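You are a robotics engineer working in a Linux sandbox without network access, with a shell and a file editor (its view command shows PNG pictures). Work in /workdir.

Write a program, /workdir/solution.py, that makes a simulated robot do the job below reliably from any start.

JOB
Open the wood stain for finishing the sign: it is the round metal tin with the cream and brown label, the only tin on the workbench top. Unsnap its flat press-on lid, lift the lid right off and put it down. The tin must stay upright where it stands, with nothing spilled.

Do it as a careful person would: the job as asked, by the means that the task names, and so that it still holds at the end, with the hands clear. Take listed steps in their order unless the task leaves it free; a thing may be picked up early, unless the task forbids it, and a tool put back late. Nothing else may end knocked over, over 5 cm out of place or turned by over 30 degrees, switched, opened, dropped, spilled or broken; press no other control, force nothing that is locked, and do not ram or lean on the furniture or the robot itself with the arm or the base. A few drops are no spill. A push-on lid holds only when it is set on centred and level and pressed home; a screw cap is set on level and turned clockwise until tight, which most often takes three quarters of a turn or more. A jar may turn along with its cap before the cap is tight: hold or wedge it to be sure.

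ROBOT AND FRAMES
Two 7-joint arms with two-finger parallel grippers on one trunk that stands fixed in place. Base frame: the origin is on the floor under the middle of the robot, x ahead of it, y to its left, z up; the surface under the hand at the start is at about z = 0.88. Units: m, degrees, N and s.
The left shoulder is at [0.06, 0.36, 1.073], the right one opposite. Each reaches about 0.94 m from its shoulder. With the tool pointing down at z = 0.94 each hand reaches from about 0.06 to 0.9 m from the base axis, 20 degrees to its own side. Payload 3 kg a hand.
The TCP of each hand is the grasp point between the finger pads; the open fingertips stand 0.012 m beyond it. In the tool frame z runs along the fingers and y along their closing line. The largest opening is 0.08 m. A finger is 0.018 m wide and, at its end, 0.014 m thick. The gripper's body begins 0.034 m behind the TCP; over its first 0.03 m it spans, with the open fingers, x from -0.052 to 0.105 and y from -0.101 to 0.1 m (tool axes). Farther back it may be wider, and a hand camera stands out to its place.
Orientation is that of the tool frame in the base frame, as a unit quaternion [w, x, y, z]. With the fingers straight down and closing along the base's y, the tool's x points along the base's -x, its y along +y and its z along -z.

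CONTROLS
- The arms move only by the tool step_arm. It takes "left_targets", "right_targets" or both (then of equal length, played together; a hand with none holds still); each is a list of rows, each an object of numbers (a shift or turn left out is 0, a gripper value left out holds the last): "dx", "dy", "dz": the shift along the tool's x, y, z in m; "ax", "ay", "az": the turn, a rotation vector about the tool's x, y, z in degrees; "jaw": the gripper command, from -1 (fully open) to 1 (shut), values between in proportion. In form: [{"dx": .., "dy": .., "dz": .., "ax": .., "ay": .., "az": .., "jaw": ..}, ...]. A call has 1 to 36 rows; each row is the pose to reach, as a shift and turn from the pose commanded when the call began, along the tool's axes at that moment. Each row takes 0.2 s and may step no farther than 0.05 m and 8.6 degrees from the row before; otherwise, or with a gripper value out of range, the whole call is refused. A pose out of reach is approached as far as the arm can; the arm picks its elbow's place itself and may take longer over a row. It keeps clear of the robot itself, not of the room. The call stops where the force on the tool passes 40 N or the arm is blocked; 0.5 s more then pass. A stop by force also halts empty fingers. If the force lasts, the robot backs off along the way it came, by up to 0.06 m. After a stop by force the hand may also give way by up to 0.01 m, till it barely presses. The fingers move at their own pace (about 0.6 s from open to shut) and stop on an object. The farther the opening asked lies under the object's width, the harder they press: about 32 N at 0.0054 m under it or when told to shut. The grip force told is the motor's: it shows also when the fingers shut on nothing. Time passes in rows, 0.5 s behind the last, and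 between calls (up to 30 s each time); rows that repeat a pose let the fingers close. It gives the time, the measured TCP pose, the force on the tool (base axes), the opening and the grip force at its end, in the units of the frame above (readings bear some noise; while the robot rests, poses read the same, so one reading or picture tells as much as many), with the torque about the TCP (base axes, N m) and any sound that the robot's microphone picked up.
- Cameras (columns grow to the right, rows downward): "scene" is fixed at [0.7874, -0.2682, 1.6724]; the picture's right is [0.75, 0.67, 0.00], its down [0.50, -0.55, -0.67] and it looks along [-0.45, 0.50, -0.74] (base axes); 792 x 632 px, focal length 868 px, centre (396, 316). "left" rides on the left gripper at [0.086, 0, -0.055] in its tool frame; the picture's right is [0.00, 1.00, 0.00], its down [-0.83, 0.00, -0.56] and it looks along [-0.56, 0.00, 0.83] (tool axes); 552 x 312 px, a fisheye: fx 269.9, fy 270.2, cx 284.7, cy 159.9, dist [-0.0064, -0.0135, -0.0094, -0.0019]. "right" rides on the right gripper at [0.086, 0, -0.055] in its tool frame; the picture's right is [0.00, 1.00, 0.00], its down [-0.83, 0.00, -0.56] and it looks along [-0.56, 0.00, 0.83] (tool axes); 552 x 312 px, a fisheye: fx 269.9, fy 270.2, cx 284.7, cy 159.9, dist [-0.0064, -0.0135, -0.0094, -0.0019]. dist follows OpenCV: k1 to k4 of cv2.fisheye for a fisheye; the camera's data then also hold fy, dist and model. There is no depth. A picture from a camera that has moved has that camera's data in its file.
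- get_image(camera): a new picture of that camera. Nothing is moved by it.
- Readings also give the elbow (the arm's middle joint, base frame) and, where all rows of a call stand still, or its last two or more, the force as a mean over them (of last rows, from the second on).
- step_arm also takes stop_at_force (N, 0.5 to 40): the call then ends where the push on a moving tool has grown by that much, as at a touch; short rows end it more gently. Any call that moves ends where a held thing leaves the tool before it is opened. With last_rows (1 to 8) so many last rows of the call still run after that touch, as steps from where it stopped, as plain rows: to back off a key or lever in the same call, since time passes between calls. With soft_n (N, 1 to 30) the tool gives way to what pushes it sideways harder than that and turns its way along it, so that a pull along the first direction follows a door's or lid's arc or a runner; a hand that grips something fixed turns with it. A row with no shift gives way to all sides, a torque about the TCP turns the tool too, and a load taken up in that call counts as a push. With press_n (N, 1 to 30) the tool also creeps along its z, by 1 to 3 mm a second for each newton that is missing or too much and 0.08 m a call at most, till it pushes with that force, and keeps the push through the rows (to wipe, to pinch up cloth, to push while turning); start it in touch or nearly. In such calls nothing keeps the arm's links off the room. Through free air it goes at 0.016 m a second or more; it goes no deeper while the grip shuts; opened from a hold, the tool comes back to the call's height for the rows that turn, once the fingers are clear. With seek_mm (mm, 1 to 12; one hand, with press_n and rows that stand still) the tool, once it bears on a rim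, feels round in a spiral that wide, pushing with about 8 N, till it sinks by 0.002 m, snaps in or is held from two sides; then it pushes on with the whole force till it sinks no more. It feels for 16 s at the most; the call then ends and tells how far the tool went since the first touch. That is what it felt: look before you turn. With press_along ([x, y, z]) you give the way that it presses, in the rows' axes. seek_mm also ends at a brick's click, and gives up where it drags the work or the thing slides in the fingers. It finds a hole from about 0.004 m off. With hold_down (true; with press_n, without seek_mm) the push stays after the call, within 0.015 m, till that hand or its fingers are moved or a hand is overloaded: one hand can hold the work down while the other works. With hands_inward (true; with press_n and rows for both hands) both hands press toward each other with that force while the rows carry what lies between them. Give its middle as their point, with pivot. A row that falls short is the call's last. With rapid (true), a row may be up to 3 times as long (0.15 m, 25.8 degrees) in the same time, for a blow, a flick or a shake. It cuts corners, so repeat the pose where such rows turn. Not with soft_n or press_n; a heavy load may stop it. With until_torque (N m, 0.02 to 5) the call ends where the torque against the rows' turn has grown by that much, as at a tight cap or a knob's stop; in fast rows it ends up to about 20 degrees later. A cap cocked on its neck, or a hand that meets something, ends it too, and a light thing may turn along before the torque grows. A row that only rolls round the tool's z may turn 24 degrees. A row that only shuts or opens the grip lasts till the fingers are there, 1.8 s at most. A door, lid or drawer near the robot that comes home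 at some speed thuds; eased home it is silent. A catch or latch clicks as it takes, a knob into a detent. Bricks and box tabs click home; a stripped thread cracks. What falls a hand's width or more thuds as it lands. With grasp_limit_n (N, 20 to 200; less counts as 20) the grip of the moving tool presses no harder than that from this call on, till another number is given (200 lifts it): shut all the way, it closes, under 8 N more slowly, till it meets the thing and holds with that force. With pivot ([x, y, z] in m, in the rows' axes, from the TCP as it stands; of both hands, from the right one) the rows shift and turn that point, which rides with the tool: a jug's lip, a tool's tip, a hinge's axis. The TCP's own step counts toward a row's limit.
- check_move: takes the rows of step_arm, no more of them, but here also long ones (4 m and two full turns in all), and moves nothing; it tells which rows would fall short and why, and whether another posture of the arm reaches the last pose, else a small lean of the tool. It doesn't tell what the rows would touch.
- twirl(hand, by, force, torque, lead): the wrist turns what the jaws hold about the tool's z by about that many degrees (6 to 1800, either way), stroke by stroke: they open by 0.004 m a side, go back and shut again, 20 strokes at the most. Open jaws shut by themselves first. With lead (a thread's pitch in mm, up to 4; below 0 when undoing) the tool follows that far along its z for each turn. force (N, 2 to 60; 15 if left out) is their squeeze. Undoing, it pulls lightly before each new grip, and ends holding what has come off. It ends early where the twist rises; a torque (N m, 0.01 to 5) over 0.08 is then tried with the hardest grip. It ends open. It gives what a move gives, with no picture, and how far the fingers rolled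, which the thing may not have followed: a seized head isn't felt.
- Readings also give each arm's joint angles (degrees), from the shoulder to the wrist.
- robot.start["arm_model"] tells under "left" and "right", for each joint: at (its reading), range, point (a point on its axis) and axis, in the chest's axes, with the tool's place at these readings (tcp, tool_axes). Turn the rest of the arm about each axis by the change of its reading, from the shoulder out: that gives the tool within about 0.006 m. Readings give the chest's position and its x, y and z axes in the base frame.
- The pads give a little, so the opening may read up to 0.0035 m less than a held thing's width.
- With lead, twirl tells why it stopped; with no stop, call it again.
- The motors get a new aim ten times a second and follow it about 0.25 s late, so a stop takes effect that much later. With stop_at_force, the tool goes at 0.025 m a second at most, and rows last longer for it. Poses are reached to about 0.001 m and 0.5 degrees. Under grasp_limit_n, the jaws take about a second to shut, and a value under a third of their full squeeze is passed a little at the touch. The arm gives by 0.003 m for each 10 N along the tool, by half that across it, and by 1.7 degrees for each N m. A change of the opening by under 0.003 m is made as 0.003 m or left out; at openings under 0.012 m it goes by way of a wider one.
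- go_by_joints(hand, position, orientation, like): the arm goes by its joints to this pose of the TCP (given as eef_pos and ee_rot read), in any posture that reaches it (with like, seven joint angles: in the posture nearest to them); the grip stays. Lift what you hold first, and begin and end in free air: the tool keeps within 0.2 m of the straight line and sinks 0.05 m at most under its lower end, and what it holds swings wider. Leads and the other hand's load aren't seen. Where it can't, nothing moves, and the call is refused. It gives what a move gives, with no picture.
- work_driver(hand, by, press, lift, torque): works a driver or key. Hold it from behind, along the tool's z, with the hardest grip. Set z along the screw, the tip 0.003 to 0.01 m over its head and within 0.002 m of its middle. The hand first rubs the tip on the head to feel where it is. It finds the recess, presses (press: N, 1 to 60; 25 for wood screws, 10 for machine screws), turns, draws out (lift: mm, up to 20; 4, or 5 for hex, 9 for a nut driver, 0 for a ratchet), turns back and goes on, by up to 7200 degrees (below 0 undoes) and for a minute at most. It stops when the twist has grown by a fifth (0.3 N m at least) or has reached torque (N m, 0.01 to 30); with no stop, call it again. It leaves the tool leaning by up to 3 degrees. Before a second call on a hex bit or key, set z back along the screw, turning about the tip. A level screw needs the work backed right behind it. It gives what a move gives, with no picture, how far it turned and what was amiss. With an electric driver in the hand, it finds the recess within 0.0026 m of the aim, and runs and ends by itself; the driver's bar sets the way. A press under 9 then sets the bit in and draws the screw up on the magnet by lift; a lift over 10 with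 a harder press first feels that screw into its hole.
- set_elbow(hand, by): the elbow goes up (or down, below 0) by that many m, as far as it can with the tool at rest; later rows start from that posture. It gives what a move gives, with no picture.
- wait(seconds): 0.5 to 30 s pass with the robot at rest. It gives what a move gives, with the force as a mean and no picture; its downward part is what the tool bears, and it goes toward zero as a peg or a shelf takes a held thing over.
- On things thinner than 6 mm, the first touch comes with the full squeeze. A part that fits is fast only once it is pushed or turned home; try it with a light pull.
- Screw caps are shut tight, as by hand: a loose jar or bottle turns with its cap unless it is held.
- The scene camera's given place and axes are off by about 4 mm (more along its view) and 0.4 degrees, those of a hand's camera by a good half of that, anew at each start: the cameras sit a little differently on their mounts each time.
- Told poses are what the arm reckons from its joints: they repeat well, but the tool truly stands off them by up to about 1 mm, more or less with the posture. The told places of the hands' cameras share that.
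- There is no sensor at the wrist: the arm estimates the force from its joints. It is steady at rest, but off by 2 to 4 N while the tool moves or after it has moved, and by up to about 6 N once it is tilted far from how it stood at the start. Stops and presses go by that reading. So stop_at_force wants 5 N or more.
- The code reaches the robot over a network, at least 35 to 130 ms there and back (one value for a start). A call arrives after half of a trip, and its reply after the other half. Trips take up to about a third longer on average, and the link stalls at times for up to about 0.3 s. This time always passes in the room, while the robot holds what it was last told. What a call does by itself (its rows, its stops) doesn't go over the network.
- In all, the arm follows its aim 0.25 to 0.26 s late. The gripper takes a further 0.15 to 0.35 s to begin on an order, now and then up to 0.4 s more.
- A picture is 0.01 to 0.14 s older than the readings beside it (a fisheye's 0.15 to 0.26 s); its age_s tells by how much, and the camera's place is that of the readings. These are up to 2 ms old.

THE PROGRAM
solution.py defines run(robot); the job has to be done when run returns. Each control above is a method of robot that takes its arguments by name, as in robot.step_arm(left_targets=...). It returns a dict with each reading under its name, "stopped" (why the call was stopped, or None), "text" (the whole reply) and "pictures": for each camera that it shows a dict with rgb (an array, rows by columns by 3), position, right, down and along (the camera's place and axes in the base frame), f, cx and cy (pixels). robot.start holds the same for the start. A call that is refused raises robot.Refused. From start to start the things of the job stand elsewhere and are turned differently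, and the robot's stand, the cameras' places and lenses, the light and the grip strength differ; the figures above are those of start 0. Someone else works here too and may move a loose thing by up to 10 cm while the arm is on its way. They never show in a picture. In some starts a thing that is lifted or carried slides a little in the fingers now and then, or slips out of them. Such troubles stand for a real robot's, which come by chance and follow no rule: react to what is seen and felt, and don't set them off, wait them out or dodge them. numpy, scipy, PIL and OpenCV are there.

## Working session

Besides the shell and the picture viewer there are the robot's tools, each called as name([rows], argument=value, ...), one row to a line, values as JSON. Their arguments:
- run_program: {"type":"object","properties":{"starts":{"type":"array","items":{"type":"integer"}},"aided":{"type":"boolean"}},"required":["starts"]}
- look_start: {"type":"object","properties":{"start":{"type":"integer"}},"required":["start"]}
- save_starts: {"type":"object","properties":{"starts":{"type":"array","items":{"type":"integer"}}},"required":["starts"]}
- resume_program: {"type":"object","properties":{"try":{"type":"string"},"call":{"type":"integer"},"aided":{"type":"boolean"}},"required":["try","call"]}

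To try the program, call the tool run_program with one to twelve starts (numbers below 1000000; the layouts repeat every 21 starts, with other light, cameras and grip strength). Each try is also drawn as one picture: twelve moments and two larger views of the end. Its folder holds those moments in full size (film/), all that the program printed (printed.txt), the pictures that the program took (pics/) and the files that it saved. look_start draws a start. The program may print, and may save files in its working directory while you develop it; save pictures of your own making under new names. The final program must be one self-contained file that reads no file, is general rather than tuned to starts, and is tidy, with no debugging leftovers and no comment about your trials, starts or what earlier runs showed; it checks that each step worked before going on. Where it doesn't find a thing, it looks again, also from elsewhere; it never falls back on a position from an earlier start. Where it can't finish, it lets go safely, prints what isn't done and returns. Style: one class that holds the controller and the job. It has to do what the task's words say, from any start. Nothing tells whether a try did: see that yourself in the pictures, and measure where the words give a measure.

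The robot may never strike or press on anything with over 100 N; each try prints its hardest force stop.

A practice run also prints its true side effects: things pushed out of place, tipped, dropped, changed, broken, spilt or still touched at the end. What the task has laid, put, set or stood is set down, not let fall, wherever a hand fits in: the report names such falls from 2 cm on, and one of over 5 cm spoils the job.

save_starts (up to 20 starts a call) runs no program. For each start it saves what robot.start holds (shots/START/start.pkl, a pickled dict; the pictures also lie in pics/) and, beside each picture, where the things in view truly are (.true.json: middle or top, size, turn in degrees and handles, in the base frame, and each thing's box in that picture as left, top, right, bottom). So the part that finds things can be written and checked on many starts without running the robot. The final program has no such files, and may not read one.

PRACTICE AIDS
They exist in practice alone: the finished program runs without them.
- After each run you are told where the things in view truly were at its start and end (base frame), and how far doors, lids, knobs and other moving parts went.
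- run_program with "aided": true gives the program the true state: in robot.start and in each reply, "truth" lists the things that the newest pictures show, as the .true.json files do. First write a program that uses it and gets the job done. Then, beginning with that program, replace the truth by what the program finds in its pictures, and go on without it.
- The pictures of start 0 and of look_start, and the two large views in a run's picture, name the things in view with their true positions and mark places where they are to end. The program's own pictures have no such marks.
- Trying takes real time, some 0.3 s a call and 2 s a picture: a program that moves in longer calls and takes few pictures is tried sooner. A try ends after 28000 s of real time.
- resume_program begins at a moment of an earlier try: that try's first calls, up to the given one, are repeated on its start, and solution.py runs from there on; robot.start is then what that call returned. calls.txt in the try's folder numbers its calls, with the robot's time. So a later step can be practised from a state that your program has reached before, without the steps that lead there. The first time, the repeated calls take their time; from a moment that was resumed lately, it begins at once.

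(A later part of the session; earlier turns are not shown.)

run_program(starts=[1260,1261,1262,1263,1264,1265,1266,1267,1268,1269])

```text
start 1260: the program ran to its end; ended at 84 s after 52 calls; force stops 0; side effects: none; picture: runs/093_start1260/film.png
truly, at the start (base frame, m): wood stain tin middle [0.541, 0.048, 0.938], turned -9.0 degrees; pencil middle [0.57, -0.15, 0.884], turned -78.0 degrees; index card middle [0.63, -0.39, 0.881], turned -86.0 degrees; lid middle [0.541, 0.048, 0.999], turned -9.0 degrees; rubber stamp middle [0.77, -0.39, 0.919], turned -90.0 degrees; double-sided sign middle [0.683, 0.401, 0.886], turned -88.0 degrees; right workbench drawer middle [0.667, -0.279, 0.759], slid to 0.0 (shut 0.0, open 0.385); paint brush middle [0.72, 0.039, 0.888], turned -95.0 degrees; vice jaw middle [0.485, 0.67, 0.95], slid to -0.0 (shut 0.0, open 0.08); vice screw bar middle [0.41, 0.67, 0.926], turned to -0.0 degrees (shut 0.0, open 200.0); steel parts dish middle [0.66, -0.59, 0.901], turned 0.0 degrees
truly, at the end (base frame, m): wood stain tin middle [0.541, 0.049, 0.938], turned -11.0 degrees; pencil middle [0.57, -0.15, 0.884], turned -78.0 degrees; lid middle [0.543, -0.286, 0.882], turned -11.0 degrees; index card middle [0.63, -0.39, 0.881], turned -86.0 degrees; double-sided sign middle [0.683, 0.401, 0.886], turned -88.0 degrees; paint brush middle [0.72, 0.039, 0.888], turned -95.0 degrees
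truly, parts that move: right workbench drawer slides from 0 (shut) to 385 (open) mm: 0 at the start, 0 to 0 on the way, 0 at the end; vice jaw slides from 0 (shut) to 80 (open) mm: -0 at the start, -0 to -0 on the way, -0 at the end; vice screw bar turns from 0 (shut) to 200 (open) degrees: -0 at the start, -0 to -0 on the way, -0 at the end
Done: the tin stands open and its lid lies on the bench.

start 1261: the program ran to its end; ended at 83 s after 52 calls; force stops 0; side effects: none; picture: runs/093_start1261/film.png
truly, at the start (base frame, m): wood stain tin middle [0.527, -0.036, 0.938], turned 175.0 degrees; lid middle [0.527, -0.036, 0.999], turned 175.0 degrees; double-sided sign middle [0.683, 0.315, 0.886], turned -88.0 degrees; pencil middle [0.57, -0.2, 0.884], turned -78.0 degrees; index card middle [0.63, -0.44, 0.881], turned -86.0 degrees; paint brush middle [0.72, -0.047, 0.888], turned -95.0 degrees; rubber stamp middle [0.77, -0.44, 0.919], turned -90.0 degrees; stirring rod middle [0.8, -0.047, 0.883], turned -85.0 degrees; vice jaw middle [0.485, 0.62, 0.95], slid to -0.0 (shut 0.0, open 0.08); oil can middle [0.98, 0.33, 0.973], turned -80.0 degrees; glue bottle middle [0.98, 0.12, 0.967], turned -90.0 degrees
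truly, at the end (base frame, m): wood stain tin middle [0.524, -0.038, 0.938], turned 169.0 degrees; pencil middle [0.57, -0.2, 0.884], turned -78.0 degrees; lid middle [0.54, -0.335, 0.882], turned 169.0 degrees; double-sided sign middle [0.683, 0.315, 0.886], turned -88.0 degrees; paint brush middle [0.72, -0.047, 0.888], turned -95.0 degrees; index card middle [0.63, -0.44, 0.881], turned -86.0 degrees
truly, parts that move: vice jaw slides from 0 (shut) to 80 (open) mm: -0 at the start, -0 to -0 on the way, -0 at the end; right workbench drawer slides from 0 (shut) to 385 (open) mm: 0 at the start, 0 to 0 on the way, 0 at the end; vice screw bar turns from 0 (shut) to 200 (open) degrees: -0 at the start, -0 to -0 on the way, -0 at the end; left workbench drawer slides from 0 (shut) to 385 (open) mm: 0 at the start, 0 to 0 on the way, 0 at the end
Done: the tin stands open and its lid lies on the bench.

start 1262: the program ran to its end; ended at 87 s after 53 calls; force stops 0; side effects: none; picture: runs/093_start1262/film.png
truly, at the start (base frame, m): wood stain tin middle [0.527, 0.08, 0.938], turned 99.0 degrees; pencil middle [0.57, -0.2, 0.884], turned -78.0 degrees; paint brush middle [0.72, -0.085, 0.888], turned -95.0 degrees; lid middle [0.527, 0.08, 0.999], turned 99.0 degrees; stirring rod middle [0.8, -0.085, 0.883], turned -85.0 degrees; index card middle [0.63, -0.44, 0.881], turned -86.0 degrees; rubber stamp middle [0.77, -0.44, 0.919], turned -90.0 degrees; paper cup middle [0.95, -0.145, 0.936], turned 0.0 degrees; double-sided sign middle [0.683, 0.277, 0.886], turned -88.0 degrees; right workbench drawer middle [0.667, -0.329, 0.759], slid to 0.0 (shut 0.0, open 0.385); funnel middle [0.98, -0.37, 0.942], turned 0.0 degrees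; vice jaw middle [0.485, 0.62, 0.95], slid to -0.0 (shut 0.0, open 0.08)
truly, at the end (base frame, m): wood stain tin middle [0.528, 0.081, 0.938], turned 101.0 degrees; pencil middle [0.57, -0.2, 0.884], turned -78.0 degrees; lid middle [0.545, -0.337, 0.882], turned 101.0 degrees; double-sided sign middle [0.683, 0.277, 0.886], turned -88.0 degrees; paint brush middle [0.72, -0.085, 0.888], turned -95.0 degrees; index card middle [0.63, -0.44, 0.881], turned -86.0 degrees
truly, parts that move: right workbench drawer slides from 0 (shut) to 385 (open) mm: 0 at the start, 0 to 0 on the way, 0 at the end; vice jaw slides from 0 (shut) to 80 (open) mm: -0 at the start, -0 to -0 on the way, -0 at the end; left workbench drawer slides from 0 (shut) to 385 (open) mm: 0 at the start, 0 to 0 on the way, 0 at the end; vice screw bar turns from 0 (shut) to 200 (open) degrees: -0 at the start, -0 to -0 on the way, -0 at the end
Done: the tin stands open and its lid lies on the bench.

start 1263: the program ran to its end; ended at 89 s after 56 calls; force stops 0; side effects: none; picture: runs/093_start1263/film.png
truly, at the start (base frame, m): wood stain tin middle [0.65, -0.057, 0.938], turned 0.0 degrees; pencil middle [0.57, -0.25, 0.884], turned -78.0 degrees; lid middle [0.65, -0.057, 0.999], turned 0.0 degrees; paint brush middle [0.72, -0.217, 0.888], turned -95.0 degrees; index card middle [0.63, -0.49, 0.881], turned -86.0 degrees; double-sided sign middle [0.683, 0.145, 0.886], turned -88.0 degrees; stirring rod middle [0.8, -0.217, 0.883], turned -85.0 degrees; rubber stamp middle [0.77, -0.49, 0.919], turned -90.0 degrees; right workbench drawer middle [0.667, -0.379, 0.759], slid to 0.0 (shut 0.0, open 0.385)
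truly, at the end (base frame, m): wood stain tin middle [0.65, -0.057, 0.938], turned 0.0 degrees; pencil middle [0.57, -0.25, 0.884], turned -78.0 degrees; lid middle [0.575, 0.333, 0.882], turned -71.0 degrees; double-sided sign middle [0.683, 0.145, 0.886], turned -88.0 degrees; paint brush middle [0.72, -0.217, 0.888], turned -95.0 degrees
truly, parts that move: right workbench drawer slides from 0 (shut) to 385 (open) mm: 0 at the start, 0 to 0 on the way, 0 at the end; left workbench drawer slides from 0 (shut) to 385 (open) mm: 0 at the start, 0 to 0 on the way, 0 at the end; vice jaw slides from 0 (shut) to 80 (open) mm: -0 at the start, -0 to -0 on the way, -0 at the end; vice screw bar turns from 0 (shut) to 200 (open) degrees: -0 at the start, -0 to -0 on the way, -0 at the end
Done: the tin stands open and its lid lies on the bench.

start 1264: the program ran to its end; ended at 88 s after 55 calls; force stops 0; side effects: none; picture: runs/093_start1264/film.png
truly, at the start (base frame, m): wood stain tin middle [0.599, -0.029, 0.938], turned -36.0 degrees; pencil middle [0.57, -0.2, 0.884], turned -78.0 degrees; lid middle [0.599, -0.029, 0.999], turned -36.0 degrees; index card middle [0.63, -0.44, 0.881], turned -86.0 degrees; double-sided sign middle [0.761, 0.222, 0.886], turned -88.0 degrees; rubber stamp middle [0.77, -0.44, 0.919], turned -90.0 degrees; paint brush middle [0.798, -0.14, 0.888], turned -95.0 degrees; vice jaw middle [0.485, 0.62, 0.95], slid to -0.0 (shut 0.0, open 0.08)
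truly, at the end (base frame, m): wood stain tin middle [0.599, -0.03, 0.938], turned -34.0 degrees; pencil middle [0.57, -0.2, 0.884], turned -78.0 degrees; lid middle [0.571, 0.273, 0.882], turned -34.0 degrees; double-sided sign middle [0.761, 0.222, 0.886], turned -88.0 degrees; index card middle [0.63, -0.44, 0.881], turned -86.0 degrees
truly, parts that move: vice jaw slides from 0 (shut) to 80 (open) mm: -0 at the start, -0 to -0 on the way, -0 at the end; vice screw bar turns from 0 (shut) to 200 (open) degrees: -0 at the start, -0 to -0 on the way, -0 at the end; right workbench drawer slides from 0 (shut) to 385 (open) mm: 0 at the start, 0 to 0 on the way, 0 at the end; left workbench drawer slides from 0 (shut) to 385 (open) mm: 0 at the start, 0 to 0 on the way, 0 at the end
Done: the tin stands open and its lid lies on the bench.

start 1265: the program ran to its end; ended at 88 s after 54 calls; force stops 0; side effects: none; picture: runs/093_start1265/film.png
truly, at the start (base frame, m): wood stain tin middle [0.626, 0.063, 0.938], turned 75.0 degrees; lid middle [0.626, 0.063, 0.999], turned 75.0 degrees; pencil middle [0.57, -0.15, 0.884], turned -78.0 degrees; double-sided sign middle [0.738, 0.272, 0.886], turned -88.0 degrees; paint brush middle [0.775, -0.09, 0.888], turned -95.0 degrees; index card middle [0.63, -0.39, 0.881], turned -86.0 degrees; rubber stamp middle [0.77, -0.39, 0.919], turned -90.0 degrees
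truly, at the end (base frame, m): wood stain tin middle [0.627, 0.064, 0.938], turned 78.0 degrees; pencil middle [0.57, -0.15, 0.884], turned -78.0 degrees; lid middle [0.554, 0.318, 0.882], turned 64.0 degrees; index card middle [0.63, -0.39, 0.881], turned -86.0 degrees; double-sided sign middle [0.738, 0.272, 0.886], turned -88.0 degrees; paint brush middle [0.775, -0.09, 0.888], turned -95.0 degrees
truly, parts that move: vice jaw slides from 0 (shut) to 80 (open) mm: -0 at the start, -0 to -0 on the way, -0 at the end; vice screw bar turns from 0 (shut) to 200 (open) degrees: -0 at the start, -0 to -0 on the way, -0 at the end; left workbench drawer slides from 0 (shut) to 385 (open) mm: 0 at the start, 0 to 0 on the way, 0 at the end; right workbench drawer slides from 0 (shut) to 385 (open) mm: 0 at the start, 0 to 0 on the way, 0 at the end
Done: the tin stands open and its lid lies on the bench.

start 1266: the program ran to its end; ended at 86 s after 54 calls; force stops 0; side effects: none; picture: runs/093_start1266/film.png
truly, at the start (base frame, m): wood stain tin middle [0.554, 0.023, 0.938], turned -38.0 degrees; lid middle [0.554, 0.023, 0.999], turned -38.0 degrees; pencil middle [0.57, -0.2, 0.884], turned -78.0 degrees; double-sided sign middle [0.683, 0.289, 0.886], turned -88.0 degrees; paint brush middle [0.72, -0.073, 0.888], turned -95.0 degrees; index card middle [0.63, -0.44, 0.881], turned -86.0 degrees; vice jaw middle [0.485, 0.62, 0.95], slid to -0.0 (shut 0.0, open 0.08); stirring rod middle [0.8, -0.073, 0.883], turned -85.0 degrees; rubber stamp middle [0.77, -0.44, 0.919], turned -90.0 degrees; vice screw bar middle [0.41, 0.62, 0.926], turned to -0.0 degrees (shut 0.0, open 200.0)
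truly, at the end (base frame, m): wood stain tin middle [0.554, 0.025, 0.938], turned -34.0 degrees; pencil middle [0.57, -0.2, 0.884], turned -78.0 degrees; lid middle [0.542, -0.333, 0.882], turned -33.0 degrees; double-sided sign middle [0.683, 0.289, 0.886], turned -88.0 degrees; paint brush middle [0.72, -0.073, 0.888], turned -95.0 degrees; index card middle [0.63, -0.44, 0.881], turned -86.0 degrees
truly, parts that move: vice jaw slides from 0 (shut) to 80 (open) mm: -0 at the start, -0 to -0 on the way, -0 at the end; vice screw bar turns from 0 (shut) to 200 (open) degrees: -0 at the start, -0 to -0 on the way, -0 at the end; left workbench drawer slides from 0 (shut) to 385 (open) mm: 0 at the start, 0 to 0 on the way, 0 at the end; right workbench drawer slides from 0 (shut) to 385 (open) mm: 0 at the start, 0 to 0 on the way, 0 at the end
Done: the tin stands open and its lid lies on the bench.

start 1267: the program ran to its end; ended at 88 s after 54 calls; force stops 0; side effects: none; picture: runs/093_start1267/film.png
truly, at the start (base frame, m): wood stain tin middle [0.65, -0.083, 0.938], turned 0.0 degrees; double-sided sign middle [0.683, 0.119, 0.886], turned -88.0 degrees; lid middle [0.65, -0.083, 0.999], turned 0.0 degrees; pencil middle [0.57, -0.25, 0.884], turned -78.0 degrees; index card middle [0.63, -0.49, 0.881], turned -86.0 degrees; paint brush middle [0.72, -0.243, 0.888], turned -95.0 degrees; rubber stamp middle [0.77, -0.49, 0.919], turned -90.0 degrees; vice jaw middle [0.485, 0.57, 0.95], slid to -0.0 (shut 0.0, open 0.08)
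truly, at the end (base frame, m): wood stain tin middle [0.65, -0.084, 0.938], turned 0.0 degrees; pencil middle [0.57, -0.25, 0.884], turned -78.0 degrees; lid middle [0.59, 0.308, 0.882], turned -42.0 degrees; double-sided sign middle [0.683, 0.119, 0.886], turned -88.0 degrees; paint brush middle [0.72, -0.243, 0.888], turned -95.0 degrees
truly, parts that move: vice jaw slides from 0 (shut) to 80 (open) mm: -0 at the start, -0 to -0 on the way, -0 at the end; vice screw bar turns from 0 (shut) to 200 (open) degrees: -0 at the start, -0 to -0 on the way, -0 at the end; right workbench drawer slides from 0 (shut) to 385 (open) mm: 0 at the start, 0 to 0 on the way, 0 at the end; left workbench drawer slides from 0 (shut) to 385 (open) mm: 0 at the start, 0 to 0 on the way, 0 at the end
Done: the tin stands open and its lid lies on the bench.

start 1268: the program ran to its end; ended at 84 s after 53 calls; force stops 0; side effects: none; picture: runs/093_start1268/film.png
truly, at the start (base frame, m): wood stain tin middle [0.6, 0.007, 0.938], turned 8.0 degrees; lid middle [0.6, 0.007, 0.999], turned 8.0 degrees; pencil middle [0.57, -0.2, 0.884], turned -78.0 degrees; paint brush middle [0.72, -0.061, 0.888], turned -95.0 degrees; double-sided sign middle [0.683, 0.301, 0.886], turned -88.0 degrees; stirring rod middle [0.8, -0.061, 0.883], turned -85.0 degrees; index card middle [0.63, -0.44, 0.881], turned -86.0 degrees; rubber stamp middle [0.77, -0.44, 0.919], turned -90.0 degrees; paper cup middle [0.95, -0.121, 0.936], turned 0.0 degrees
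truly, at the end (base frame, m): wood stain tin middle [0.6, 0.007, 0.938], turned 11.0 degrees; pencil middle [0.57, -0.2, 0.884], turned -78.0 degrees; lid middle [0.546, -0.337, 0.882], turned 11.0 degrees; double-sided sign middle [0.683, 0.301, 0.886], turned -88.0 degrees; paint brush middle [0.72, -0.061, 0.888], turned -95.0 degrees; index card middle [0.63, -0.44, 0.881], turned -86.0 degrees
truly, parts that move: left workbench drawer slides from 0 (shut) to 385 (open) mm: 0 at the start, 0 to 0 on the way, 0 at the end; vice jaw slides from 0 (shut) to 80 (open) mm: -0 at the start, -0 to -0 on the way, -0 at the end; vice screw bar turns from 0 (shut) to 200 (open) degrees: -0 at the start, -0 to -0 on the way, -0 at the end
Done: the tin stands open and its lid lies on the bench.

start 1269: the program ran to its end; ended at 86 s after 54 calls; force stops 0; side effects: none; picture: runs/093_start1269/film.png
truly, at the start (base frame, m): wood stain tin middle [0.586, 0.084, 0.938], turned 123.0 degrees; lid middle [0.586, 0.084, 0.999], turned 123.0 degrees; pencil middle [0.57, -0.25, 0.884], turned -78.0 degrees; paint brush middle [0.72, -0.077, 0.888], turned -95.0 degrees; double-sided sign middle [0.683, 0.285, 0.886], turned -88.0 degrees; stirring rod middle [0.8, -0.077, 0.883], turned -85.0 degrees; vice jaw middle [0.485, 0.57, 0.95], slid to -0.0 (shut 0.0, open 0.08); vice screw bar middle [0.41, 0.57, 0.926], turned to -0.0 degrees (shut 0.0, open 200.0); paper cup middle [0.95, -0.137, 0.936], turned 0.0 degrees
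truly, at the end (base frame, m): wood stain tin middle [0.586, 0.084, 0.938], turned 123.0 degrees; pencil middle [0.57, -0.25, 0.884], turned -78.0 degrees; lid middle [0.54, -0.373, 0.882], turned 138.0 degrees; double-sided sign middle [0.683, 0.285, 0.886], turned -88.0 degrees; paint brush middle [0.72, -0.077, 0.888], turned -95.0 degrees
truly, parts that move: vice jaw slides from 0 (shut) to 80 (open) mm: -0 at the start, -0 to -0 on the way, -0 at the end; vice screw bar turns from 0 (shut) to 200 (open) degrees: -0 at the start, -0 to -0 on the way, -0 at the end; left workbench drawer slides from 0 (shut) to 385 (open) mm: 0 at the start, 0 to 0 on the way, 0 at the end; right workbench drawer slides from 0 (shut) to 385 (open) mm: 0 at the start, 0 to 0 on the way, 0 at the end
Done: the tin stands open and its lid lies on the bench.
```

run_program(starts=[1270,1271,1272,1273,1274,1275,1276,1278,1279,1280])

```text
start 1270: the program ran to its end; ended at 85 s after 52 calls; force stops 0; side effects: none; picture: runs/094_start1270/film.png
truly, at the start (base frame, m): wood stain tin middle [0.601, -0.077, 0.938], turned -168.0 degrees; lid middle [0.601, -0.077, 0.999], turned -168.0 degrees; pencil middle [0.62, -0.25, 0.884], turned -78.0 degrees; index card middle [0.68, -0.49, 0.881], turned -86.0 degrees; paint brush middle [0.77, -0.018, 0.888], turned -95.0 degrees
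truly, at the end (base frame, m): wood stain tin middle [0.601, -0.078, 0.938], turned -169.0 degrees; lid middle [0.593, 0.162, 0.882], turned -139.0 degrees; pencil middle [0.62, -0.25, 0.884], turned -78.0 degrees; double-sided sign middle [0.733, 0.344, 0.886], turned -88.0 degrees
truly, parts that move: right workbench drawer slides from 0 (shut) to 385 (open) mm: 0 at the start, 0 to 0 on the way, 0 at the end; left workbench drawer slides from 0 (shut) to 385 (open) mm: 0 at the start, 0 to 0 on the way, 0 at the end; vice jaw slides from 0 (shut) to 80 (open) mm: -0 at the start, -0 to -0 on the way, -0 at the end; vice screw bar turns from 0 (shut) to 200 (open) degrees: -0 at the start, -0 to -0 on the way, -0 at the end
Done: the tin stands open and its lid lies on the bench.

start 1271: the program ran to its end; ended at 84 s after 54 calls; force stops 0; side effects: none; picture: runs/094_start1271/film.png
truly, at the start (base frame, m): wood stain tin middle [0.645, 0.016, 0.938], turned -163.0 degrees; pencil middle [0.62, -0.2, 0.884], turned -78.0 degrees; lid middle [0.645, 0.016, 0.999], turned -163.0 degrees; index card middle [0.68, -0.44, 0.881], turned -86.0 degrees; rubber stamp middle [0.82, -0.44, 0.919], turned -90.0 degrees; paint brush middle [0.862, -0.14, 0.888], turned -95.0 degrees; right workbench drawer middle [0.717, -0.329, 0.759], slid to 0.0 (shut 0.0, open 0.385); stirring rod middle [0.942, -0.14, 0.883], turned -85.0 degrees
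truly, at the end (base frame, m): wood stain tin middle [0.646, 0.015, 0.938], turned -158.0 degrees; pencil middle [0.62, -0.2, 0.884], turned -78.0 degrees; lid middle [0.611, 0.307, 0.882], turned -162.0 degrees
truly, parts that move: right workbench drawer slides from 0 (shut) to 385 (open) mm: 0 at the start, 0 to 0 on the way, 0 at the end; vice jaw slides from 0 (shut) to 80 (open) mm: -0 at the start, -0 to -0 on the way, -0 at the end; vice screw bar turns from 0 (shut) to 200 (open) degrees: -0 at the start, -0 to -0 on the way, -0 at the end; left workbench drawer slides from 0 (shut) to 385 (open) mm: 0 at the start, 0 to 0 on the way, 0 at the end
Done: the tin stands open and its lid lies on the bench.

start 1272: the program ran to its end; ended at 88 s after 53 calls; force stops 0; side effects: none; picture: runs/094_start1272/film.png
truly, at the start (base frame, m): wood stain tin middle [0.609, -0.032, 0.938], turned 178.0 degrees; pencil middle [0.57, -0.2, 0.884], turned -78.0 degrees; lid middle [0.609, -0.032, 0.999], turned 178.0 degrees; index card middle [0.63, -0.44, 0.881], turned -86.0 degrees; paint brush middle [0.72, -0.191, 0.888], turned -95.0 degrees; double-sided sign middle [0.683, 0.171, 0.886], turned -88.0 degrees; rubber stamp middle [0.77, -0.44, 0.919], turned -90.0 degrees; stirring rod middle [0.8, -0.191, 0.883], turned -85.0 degrees; right workbench drawer middle [0.667, -0.329, 0.759], slid to 0.0 (shut 0.0, open 0.385)
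truly, at the end (base frame, m): wood stain tin middle [0.608, -0.033, 0.938], turned 179.0 degrees; pencil middle [0.57, -0.2, 0.884], turned -78.0 degrees; lid middle [0.57, 0.366, 0.882], turned 139.0 degrees; double-sided sign middle [0.683, 0.171, 0.886], turned -88.0 degrees; paint brush middle [0.72, -0.191, 0.888], turned -95.0 degrees; index card middle [0.63, -0.44, 0.881], turned -86.0 degrees
truly, parts that move: right workbench drawer slides from 0 (shut) to 385 (open) mm: 0 at the start, 0 to 0 on the way, 0 at the end; left workbench drawer slides from 0 (shut) to 385 (open) mm: 0 at the start, 0 to 0 on the way, 0 at the end; vice jaw slides from 0 (shut) to 80 (open) mm: -0 at the start, -0 to -0 on the way, -0 at the end; vice screw bar turns from 0 (shut) to 200 (open) degrees: -0 at the start, -0 to -0 on the way, -0 at the end
Done: the tin stands open and its lid lies on the bench.

start 1273: the program ran to its end; ended at 88 s after 54 calls; force stops 0; side effects: none; picture: runs/094_start1273/film.png
truly, at the start (base frame, m): wood stain tin middle [0.595, -0.003, 0.938], turned -4.0 degrees; lid middle [0.595, -0.003, 0.999], turned -4.0 degrees; pencil middle [0.57, -0.2, 0.884], turned -78.0 degrees; double-sided sign middle [0.683, 0.313, 0.886], turned -88.0 degrees; paint brush middle [0.72, -0.049, 0.888], turned -95.0 degrees; index card middle [0.63, -0.44, 0.881], turned -86.0 degrees; rubber stamp middle [0.77, -0.44, 0.919], turned -90.0 degrees; stirring rod middle [0.8, -0.049, 0.883], turned -85.0 degrees
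truly, at the end (base frame, m): wood stain tin middle [0.595, -0.004, 0.938], turned 0.0 degrees; pencil middle [0.57, -0.2, 0.884], turned -78.0 degrees; lid middle [0.542, -0.334, 0.882], turned -11.0 degrees; double-sided sign middle [0.683, 0.313, 0.886], turned -88.0 degrees; paint brush middle [0.72, -0.049, 0.888], turned -95.0 degrees; index card middle [0.63, -0.44, 0.881], turned -86.0 degrees
truly, parts that move: vice jaw slides from 0 (shut) to 80 (open) mm: -0 at the start, -0 to -0 on the way, -0 at the end; vice screw bar turns from 0 (shut) to 200 (open) degrees: -0 at the start, -0 to -0 on the way, -0 at the end; left workbench drawer slides from 0 (shut) to 385 (open) mm: 0 at the start, 0 to 0 on the way, 0 at the end
Done: the tin stands open and its lid lies on the bench.

start 1274: the program ran to its end; ended at 84 s after 53 calls; force stops 0; side effects: none; picture: runs/094_start1274/film.png
truly, at the start (base frame, m): wood stain tin middle [0.643, 0.032, 0.938], turned -175.0 degrees; pencil middle [0.62, -0.2, 0.884], turned -78.0 degrees; lid middle [0.643, 0.032, 0.999], turned -175.0 degrees; paint brush middle [0.77, -0.086, 0.888], turned -95.0 degrees; index card middle [0.68, -0.44, 0.881], turned -86.0 degrees; rubber stamp middle [0.82, -0.44, 0.919], turned -90.0 degrees; double-sided sign middle [0.733, 0.276, 0.886], turned -88.0 degrees; stirring rod middle [0.85, -0.086, 0.883], turned -85.0 degrees; right workbench drawer middle [0.717, -0.329, 0.759], slid to 0.0 (shut 0.0, open 0.385); paper cup middle [1.0, -0.146, 0.936], turned 0.0 degrees
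truly, at the end (base frame, m): wood stain tin middle [0.642, 0.033, 0.938], turned -169.0 degrees; pencil middle [0.62, -0.2, 0.884], turned -78.0 degrees; lid middle [0.588, -0.335, 0.882], turned -154.0 degrees; double-sided sign middle [0.733, 0.276, 0.886], turned -88.0 degrees; paint brush middle [0.77, -0.086, 0.888], turned -95.0 degrees
truly, parts that move: right workbench drawer slides from 0 (shut) to 385 (open) mm: 0 at the start, 0 to 0 on the way, 0 at the end; vice jaw slides from 0 (shut) to 80 (open) mm: -0 at the start, -0 to -0 on the way, -0 at the end; vice screw bar turns from 0 (shut) to 200 (open) degrees: -0 at the start, -0 to -0 on the way, -0 at the end; left workbench drawer slides from 0 (shut) to 385 (open) mm: 0 at the start, 0 to 0 on the way, 0 at the end; kitchen scale tare button slides from 0 (shut) to 2 (open) mm: -0 at the start, -0 to -0 on the way, -0 at the end
Done: the tin stands open and its lid lies on the bench.

start 1275: the program ran to its end; ended at 89 s after 54 calls; force stops 0; side effects: none; picture: runs/094_start1275/film.png
truly, at the start (base frame, m): wood stain tin middle [0.606, 0.077, 0.938], turned 72.0 degrees; lid middle [0.606, 0.077, 0.999], turned 72.0 degrees; pencil middle [0.57, -0.25, 0.884], turned -78.0 degrees; double-sided sign middle [0.683, 0.286, 0.886], turned -88.0 degrees; vice jaw middle [0.485, 0.57, 0.95], slid to -0.0 (shut 0.0, open 0.08); vice screw bar middle [0.41, 0.57, 0.926], turned to -0.0 degrees (shut 0.0, open 200.0); paint brush middle [0.72, -0.076, 0.888], turned -95.0 degrees; stirring rod middle [0.8, -0.076, 0.883], turned -85.0 degrees
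truly, at the end (base frame, m): wood stain tin middle [0.607, 0.079, 0.938], turned 69.0 degrees; pencil middle [0.57, -0.25, 0.884], turned -78.0 degrees; lid middle [0.538, -0.382, 0.882], turned 93.0 degrees; double-sided sign middle [0.683, 0.286, 0.886], turned -88.0 degrees; paint brush middle [0.72, -0.076, 0.888], turned -95.0 degrees
truly, parts that move: vice jaw slides from 0 (shut) to 80 (open) mm: -0 at the start, -0 to -0 on the way, -0 at the end; vice screw bar turns from 0 (shut) to 200 (open) degrees: -0 at the start, -0 to -0 on the way, -0 at the end; left workbench drawer slides from 0 (shut) to 385 (open) mm: 0 at the start, 0 to 0 on the way, 0 at the end; right workbench drawer slides from 0 (shut) to 385 (open) mm: 0 at the start, 0 to 0 on the way, 0 at the end
Done: the tin stands open and its lid lies on the bench.

start 1276: the program ran to its end; ended at 86 s after 53 calls; force stops 0; side effects: none; picture: runs/094_start1276/film.png
truly, at the start (base frame, m): wood stain tin middle [0.649, 0.106, 0.938], turned -99.0 degrees; lid middle [0.649, 0.106, 0.999], turned -99.0 degrees; pencil middle [0.62, -0.15, 0.884], turned -78.0 degrees; paint brush middle [0.77, 0.087, 0.888], turned -95.0 degrees; index card middle [0.68, -0.39, 0.881], turned -86.0 degrees; double-sided sign middle [0.733, 0.449, 0.886], turned -88.0 degrees
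truly, at the end (base frame, m): wood stain tin middle [0.649, 0.107, 0.938], turned -100.0 degrees; lid middle [0.594, -0.288, 0.882], turned -101.0 degrees; pencil middle [0.62, -0.15, 0.884], turned -78.0 degrees; index card middle [0.68, -0.39, 0.881], turned -86.0 degrees; paint brush middle [0.77, 0.087, 0.888], turned -95.0 degrees
truly, parts that move: left workbench drawer slides from 0 (shut) to 385 (open) mm: 0 at the start, 0 to 0 on the way, 0 at the end; vice jaw slides from 0 (shut) to 80 (open) mm: -0 at the start, -0 to -0 on the way, -0 at the end; vice screw bar turns from 0 (shut) to 200 (open) degrees: -0 at the start, -0 to -0 on the way, -0 at the end; right workbench drawer slides from 0 (shut) to 385 (open) mm: 0 at the start, 0 to 0 on the way, 0 at the end
Done: the tin stands open and its lid lies on the bench.

start 1278: the program ran to its end; ended at 87 s after 54 calls; force stops 0; side effects: none; picture: runs/094_start1278/film.png
truly, at the start (base frame, m): wood stain tin middle [0.583, -0.041, 0.938], turned 179.0 degrees; double-sided sign middle [0.683, 0.258, 0.886], turned -88.0 degrees; lid middle [0.583, -0.041, 0.999], turned 179.0 degrees; pencil middle [0.57, -0.25, 0.884], turned -78.0 degrees; paint brush middle [0.72, -0.104, 0.888], turned -95.0 degrees; vice jaw middle [0.485, 0.57, 0.95], slid to -0.0 (shut 0.0, open 0.08); index card middle [0.63, -0.49, 0.881], turned -86.0 degrees
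truly, at the end (base frame, m): wood stain tin middle [0.583, -0.043, 0.938], turned 180.0 degrees; pencil middle [0.57, -0.25, 0.884], turned -78.0 degrees; lid middle [0.543, -0.376, 0.882], turned -176.0 degrees; double-sided sign middle [0.683, 0.258, 0.886], turned -88.0 degrees; paint brush middle [0.72, -0.104, 0.888], turned -95.0 degrees
truly, parts that move: vice jaw slides from 0 (shut) to 80 (open) mm: -0 at the start, -0 to -0 on the way, -0 at the end; vice screw bar turns from 0 (shut) to 200 (open) degrees: -0 at the start, -0 to -0 on the way, -0 at the end; left workbench drawer slides from 0 (shut) to 385 (open) mm: 0 at the start, 0 to 0 on the way, 0 at the end; right workbench drawer slides from 0 (shut) to 385 (open) mm: 0 at the start, 0 to 0 on the way, 0 at the end
Done: the tin stands open and its lid lies on the bench.

start 1279: the program ran to its end; ended at 90 s after 55 calls; force stops 0; side effects: none; picture: runs/094_start1279/film.png
truly, at the start (base frame, m): wood stain tin middle [0.581, 0.07, 0.938], turned 0.0 degrees; lid middle [0.581, 0.07, 0.999], turned 0.0 degrees; double-sided sign middle [0.614, 0.272, 0.886], turned -88.0 degrees; pencil middle [0.57, -0.15, 0.884], turned -78.0 degrees; paint brush middle [0.651, -0.09, 0.888], turned -95.0 degrees; index card middle [0.63, -0.39, 0.881], turned -86.0 degrees; stirring rod middle [0.731, -0.09, 0.883], turned -85.0 degrees; rubber stamp middle [0.77, -0.39, 0.919], turned -90.0 degrees; paper cup middle [0.881, -0.15, 0.936], turned 0.0 degrees
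truly, at the end (base frame, m): wood stain tin middle [0.58, 0.071, 0.938], turned 0.0 degrees; pencil middle [0.57, -0.15, 0.884], turned -78.0 degrees; double-sided sign middle [0.614, 0.272, 0.886], turned -88.0 degrees; lid middle [0.538, -0.372, 0.882], turned 26.0 degrees; paint brush middle [0.651, -0.09, 0.888], turned -95.0 degrees; index card middle [0.63, -0.39, 0.881], turned -86.0 degrees; stirring rod middle [0.731, -0.09, 0.883], turned -85.0 degrees
truly, parts that move: right workbench drawer slides from 0 (shut) to 385 (open) mm: 0 at the start, 0 to 0 on the way, 0 at the end; vice jaw slides from 0 (shut) to 80 (open) mm: -0 at the start, -0 to -0 on the way, -0 at the end; vice screw bar turns from 0 (shut) to 200 (open) degrees: -0 at the start, -0 to -0 on the way, -0 at the end; left workbench drawer slides from 0 (shut) to 385 (open) mm: 0 at the start, 0 to 0 on the way, 0 at the end
Done: the tin stands open and its lid lies on the bench.

start 1280: the program ran to its end; ended at 88 s after 55 calls; force stops 0; side effects: none; picture: runs/094_start1280/film.png
truly, at the start (base frame, m): wood stain tin middle [0.578, 0.02, 0.938], turned 0.0 degrees; lid middle [0.578, 0.02, 0.999], turned 0.0 degrees; pencil middle [0.57, -0.2, 0.884], turned -78.0 degrees; paint brush middle [0.648, -0.14, 0.888], turned -95.0 degrees; stirring rod middle [0.728, -0.14, 0.883], turned -85.0 degrees; double-sided sign middle [0.611, 0.222, 0.886], turned -88.0 degrees; index card middle [0.63, -0.44, 0.881], turned -86.0 degrees; paper cup middle [0.878, -0.2, 0.936], turned 0.0 degrees; rubber stamp middle [0.77, -0.44, 0.919], turned -90.0 degrees; right workbench drawer middle [0.667, -0.329, 0.759], slid to 0.0 (shut 0.0, open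 0.385)
truly, at the end (base frame, m): wood stain tin middle [0.578, 0.021, 0.938], turned 0.0 degrees; pencil middle [0.57, -0.2, 0.884], turned -78.0 degrees; double-sided sign middle [0.611, 0.222, 0.886], turned -88.0 degrees; lid middle [0.535, -0.351, 0.882], turned 41.0 degrees; paint brush middle [0.648, -0.14, 0.888], turned -95.0 degrees; stirring rod middle [0.728, -0.14, 0.883], turned -85.0 degrees; index card middle [0.63, -0.44, 0.881], turned -86.0 degrees
truly, parts that move: right workbench drawer slides from 0 (shut) to 385 (open) mm: 0 at the start, 0 to 0 on the way, 0 at the end; vice jaw slides from 0 (shut) to 80 (open) mm: -0 at the start, -0 to -0 on the way, -0 at the end; vice screw bar turns from 0 (shut) to 200 (open) degrees: -0 at the start, -0 to -0 on the way, -0 at the end; left workbench drawer slides from 0 (shut) to 385 (open) mm: 0 at the start, 0 to 0 on the way, 0 at the end
Done: the tin stands open and its lid lies on the bench.
```

```bash
cd /workdir; for d in runs/09[234]_*; do cmp -s $d/solution.py solution.py || echo "differs $d"; done; ls -d runs/09[234]_* | wc -l; grep -nE "open\(|truth|import |print\(" solution.py; python3 -c "
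from PIL import Image, ImageDraw
import glob
ds=sorted(glob.glob('runs/09[234]_*'))
W=Image.new('RGB',(5*384,7*218))
for i,d in enumerate(ds):
    im=Image.open(d+'/film.png').convert('RGB').crop((640,618,1280,982)).resize((384,218),Image.LANCZOS); ImageDraw.Draw(im).text((3,3),d.split('start')[1],fill='cyan'); W.paste(im,((i%5)*384,(i//5)*218))
W.save('my/v.png')"
```

```text
32
10:from contextlib import suppress
11:from itertools import cycle
13:import cv2
14:import numpy as np
15:from scipy.spatial.transform import Rotation
682:            print("Done: the tin stands open and its lid lies on the bench.")
684:            print("Not done:", reason)
```

View /workdir/my/v.png

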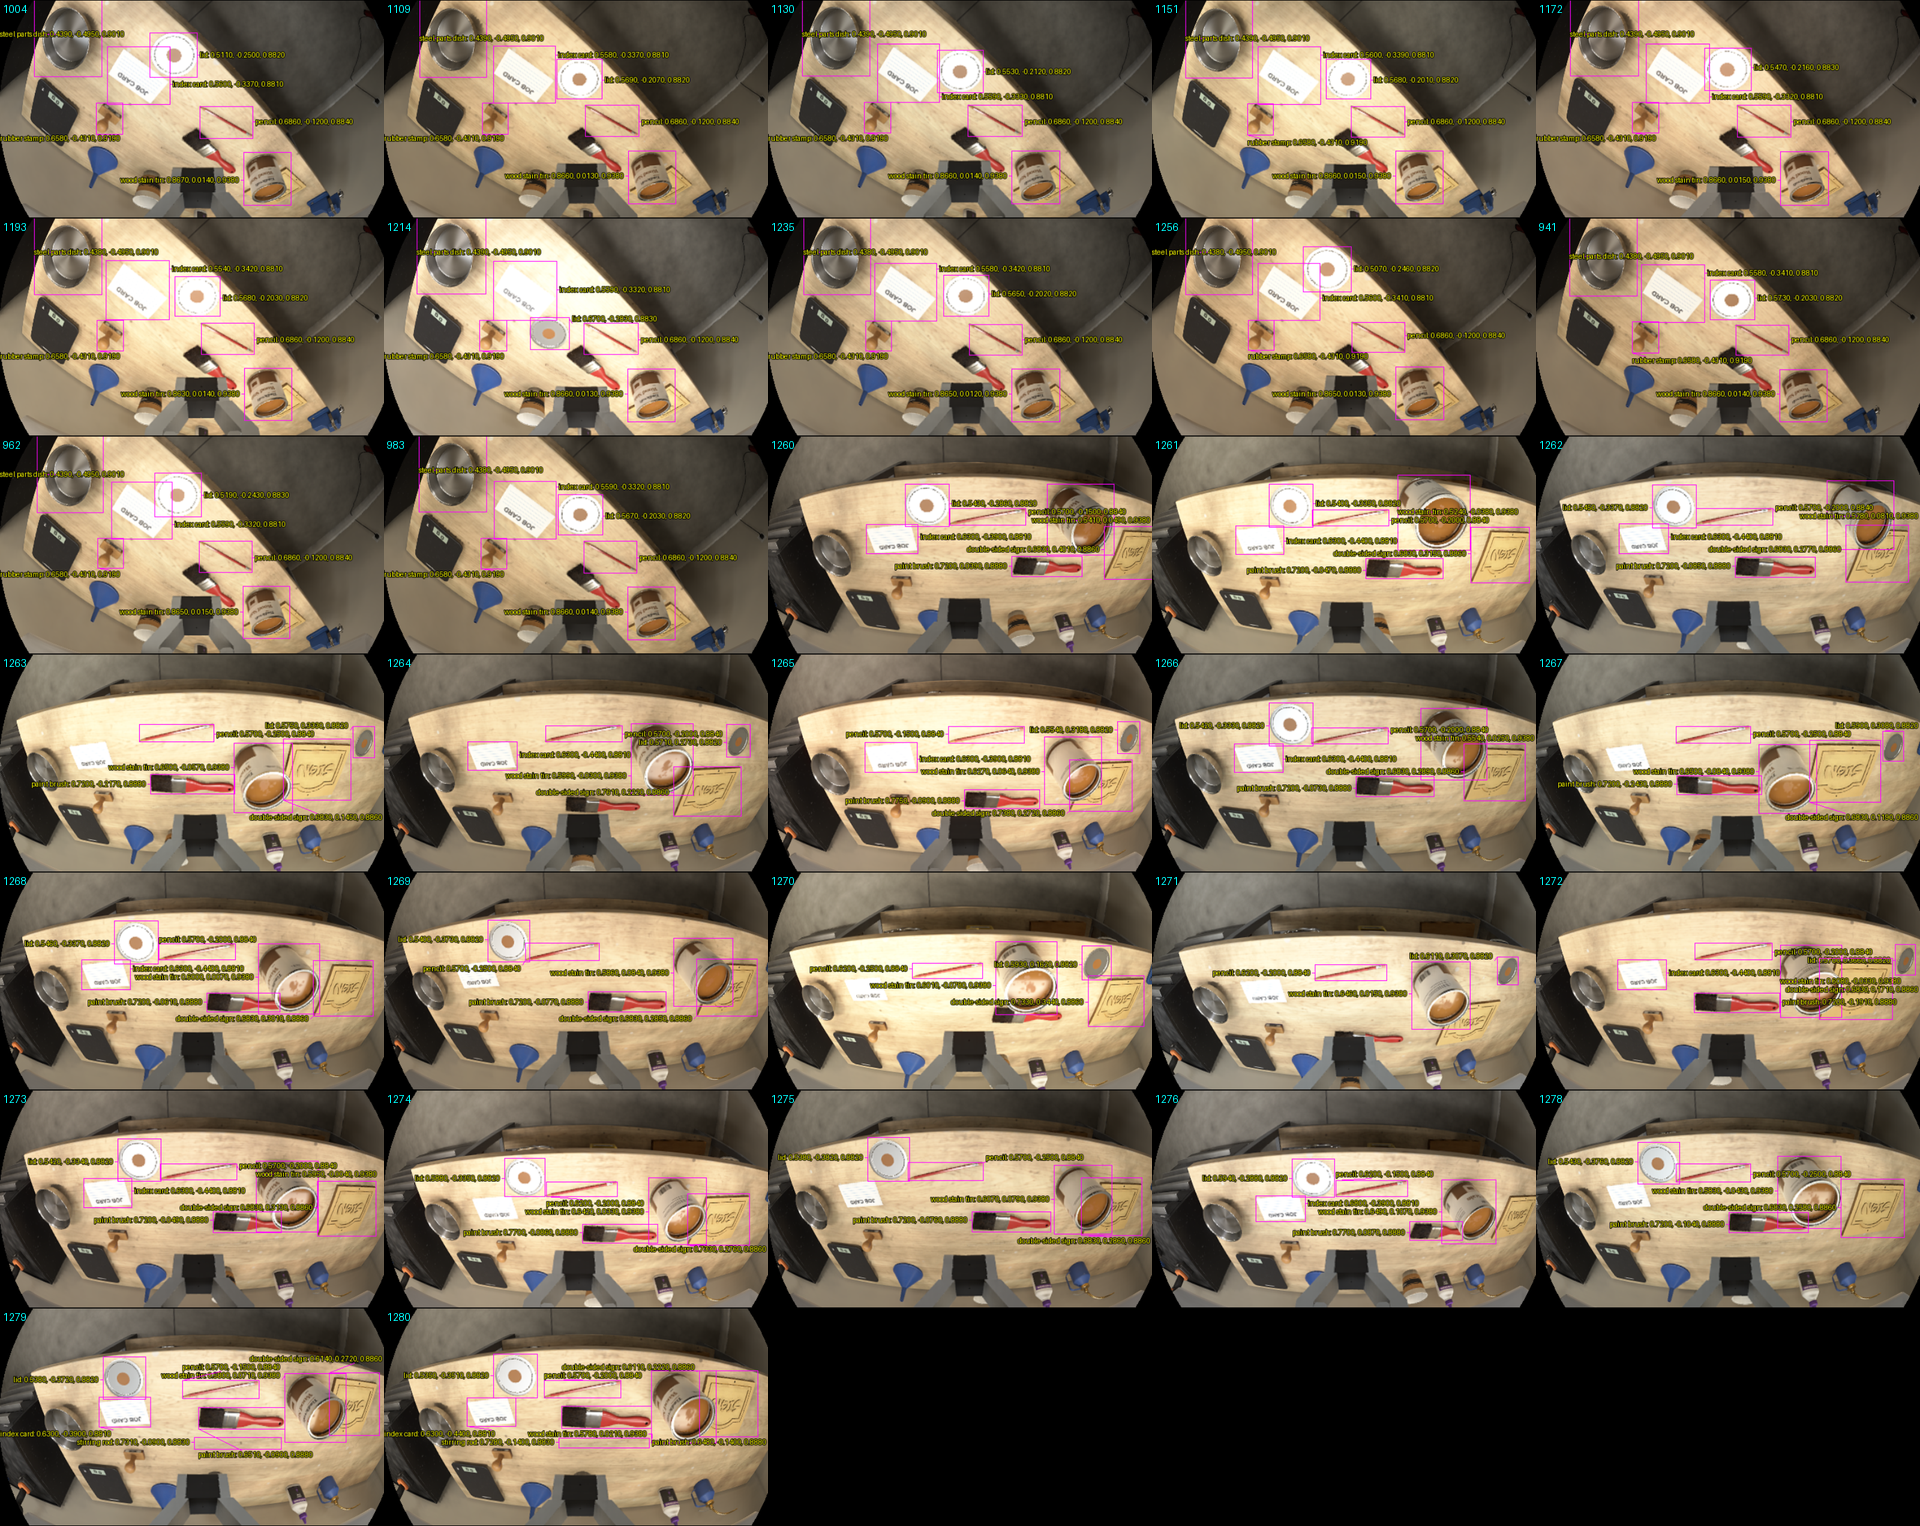

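```bash
cd /workdir && cmp solution.py my/sol_v15.py && echo identical && python -m py_compile solution.py && echo compiles && wc -l solution.py && grep -nE "open\(|pickle|truth|imwrite|imread|np\.save|np\.load" solution.py; sed -n 1,25p solution.py
```

```text
identical
compiles
692 solution.py
"""Open the tin of wood stain and lay its lid on the bench.

The lid is wider than a gripper opens, so the two hands work as one pair of tongs:
the shut fingertips come in from opposite sides as wedges, seat in the seam under the
lid, prise it up, keep it clamped between them and set it down on bare bench.
Where the tin stands too far out for both hands to face it squarely, only one is a
wedge, and the other props the tin's wall against it.
Lengths are in m, angles in degrees, forces in N.
"""
from contextlib import suppress
from itertools import cycle

import cv2
import numpy as np
from scipy.spatial.transform import Rotation

HANDS = ("left", "right")
SIDE = {"left": 1, "right": -1}
UP = np.array([0.0, 0.0, 1.0])

# The robot.
SHOULDER = np.array([0.06, 0.36, 1.073])
ARM_LENGTH = 0.715       # from the shoulder to the wrist, nearly stretched
WRIST_BEHIND = 0.2104    # the wrist lies behind the TCP...
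WRIST_ASIDE = 0.088      # ...and off the tool's axis, to any side
```

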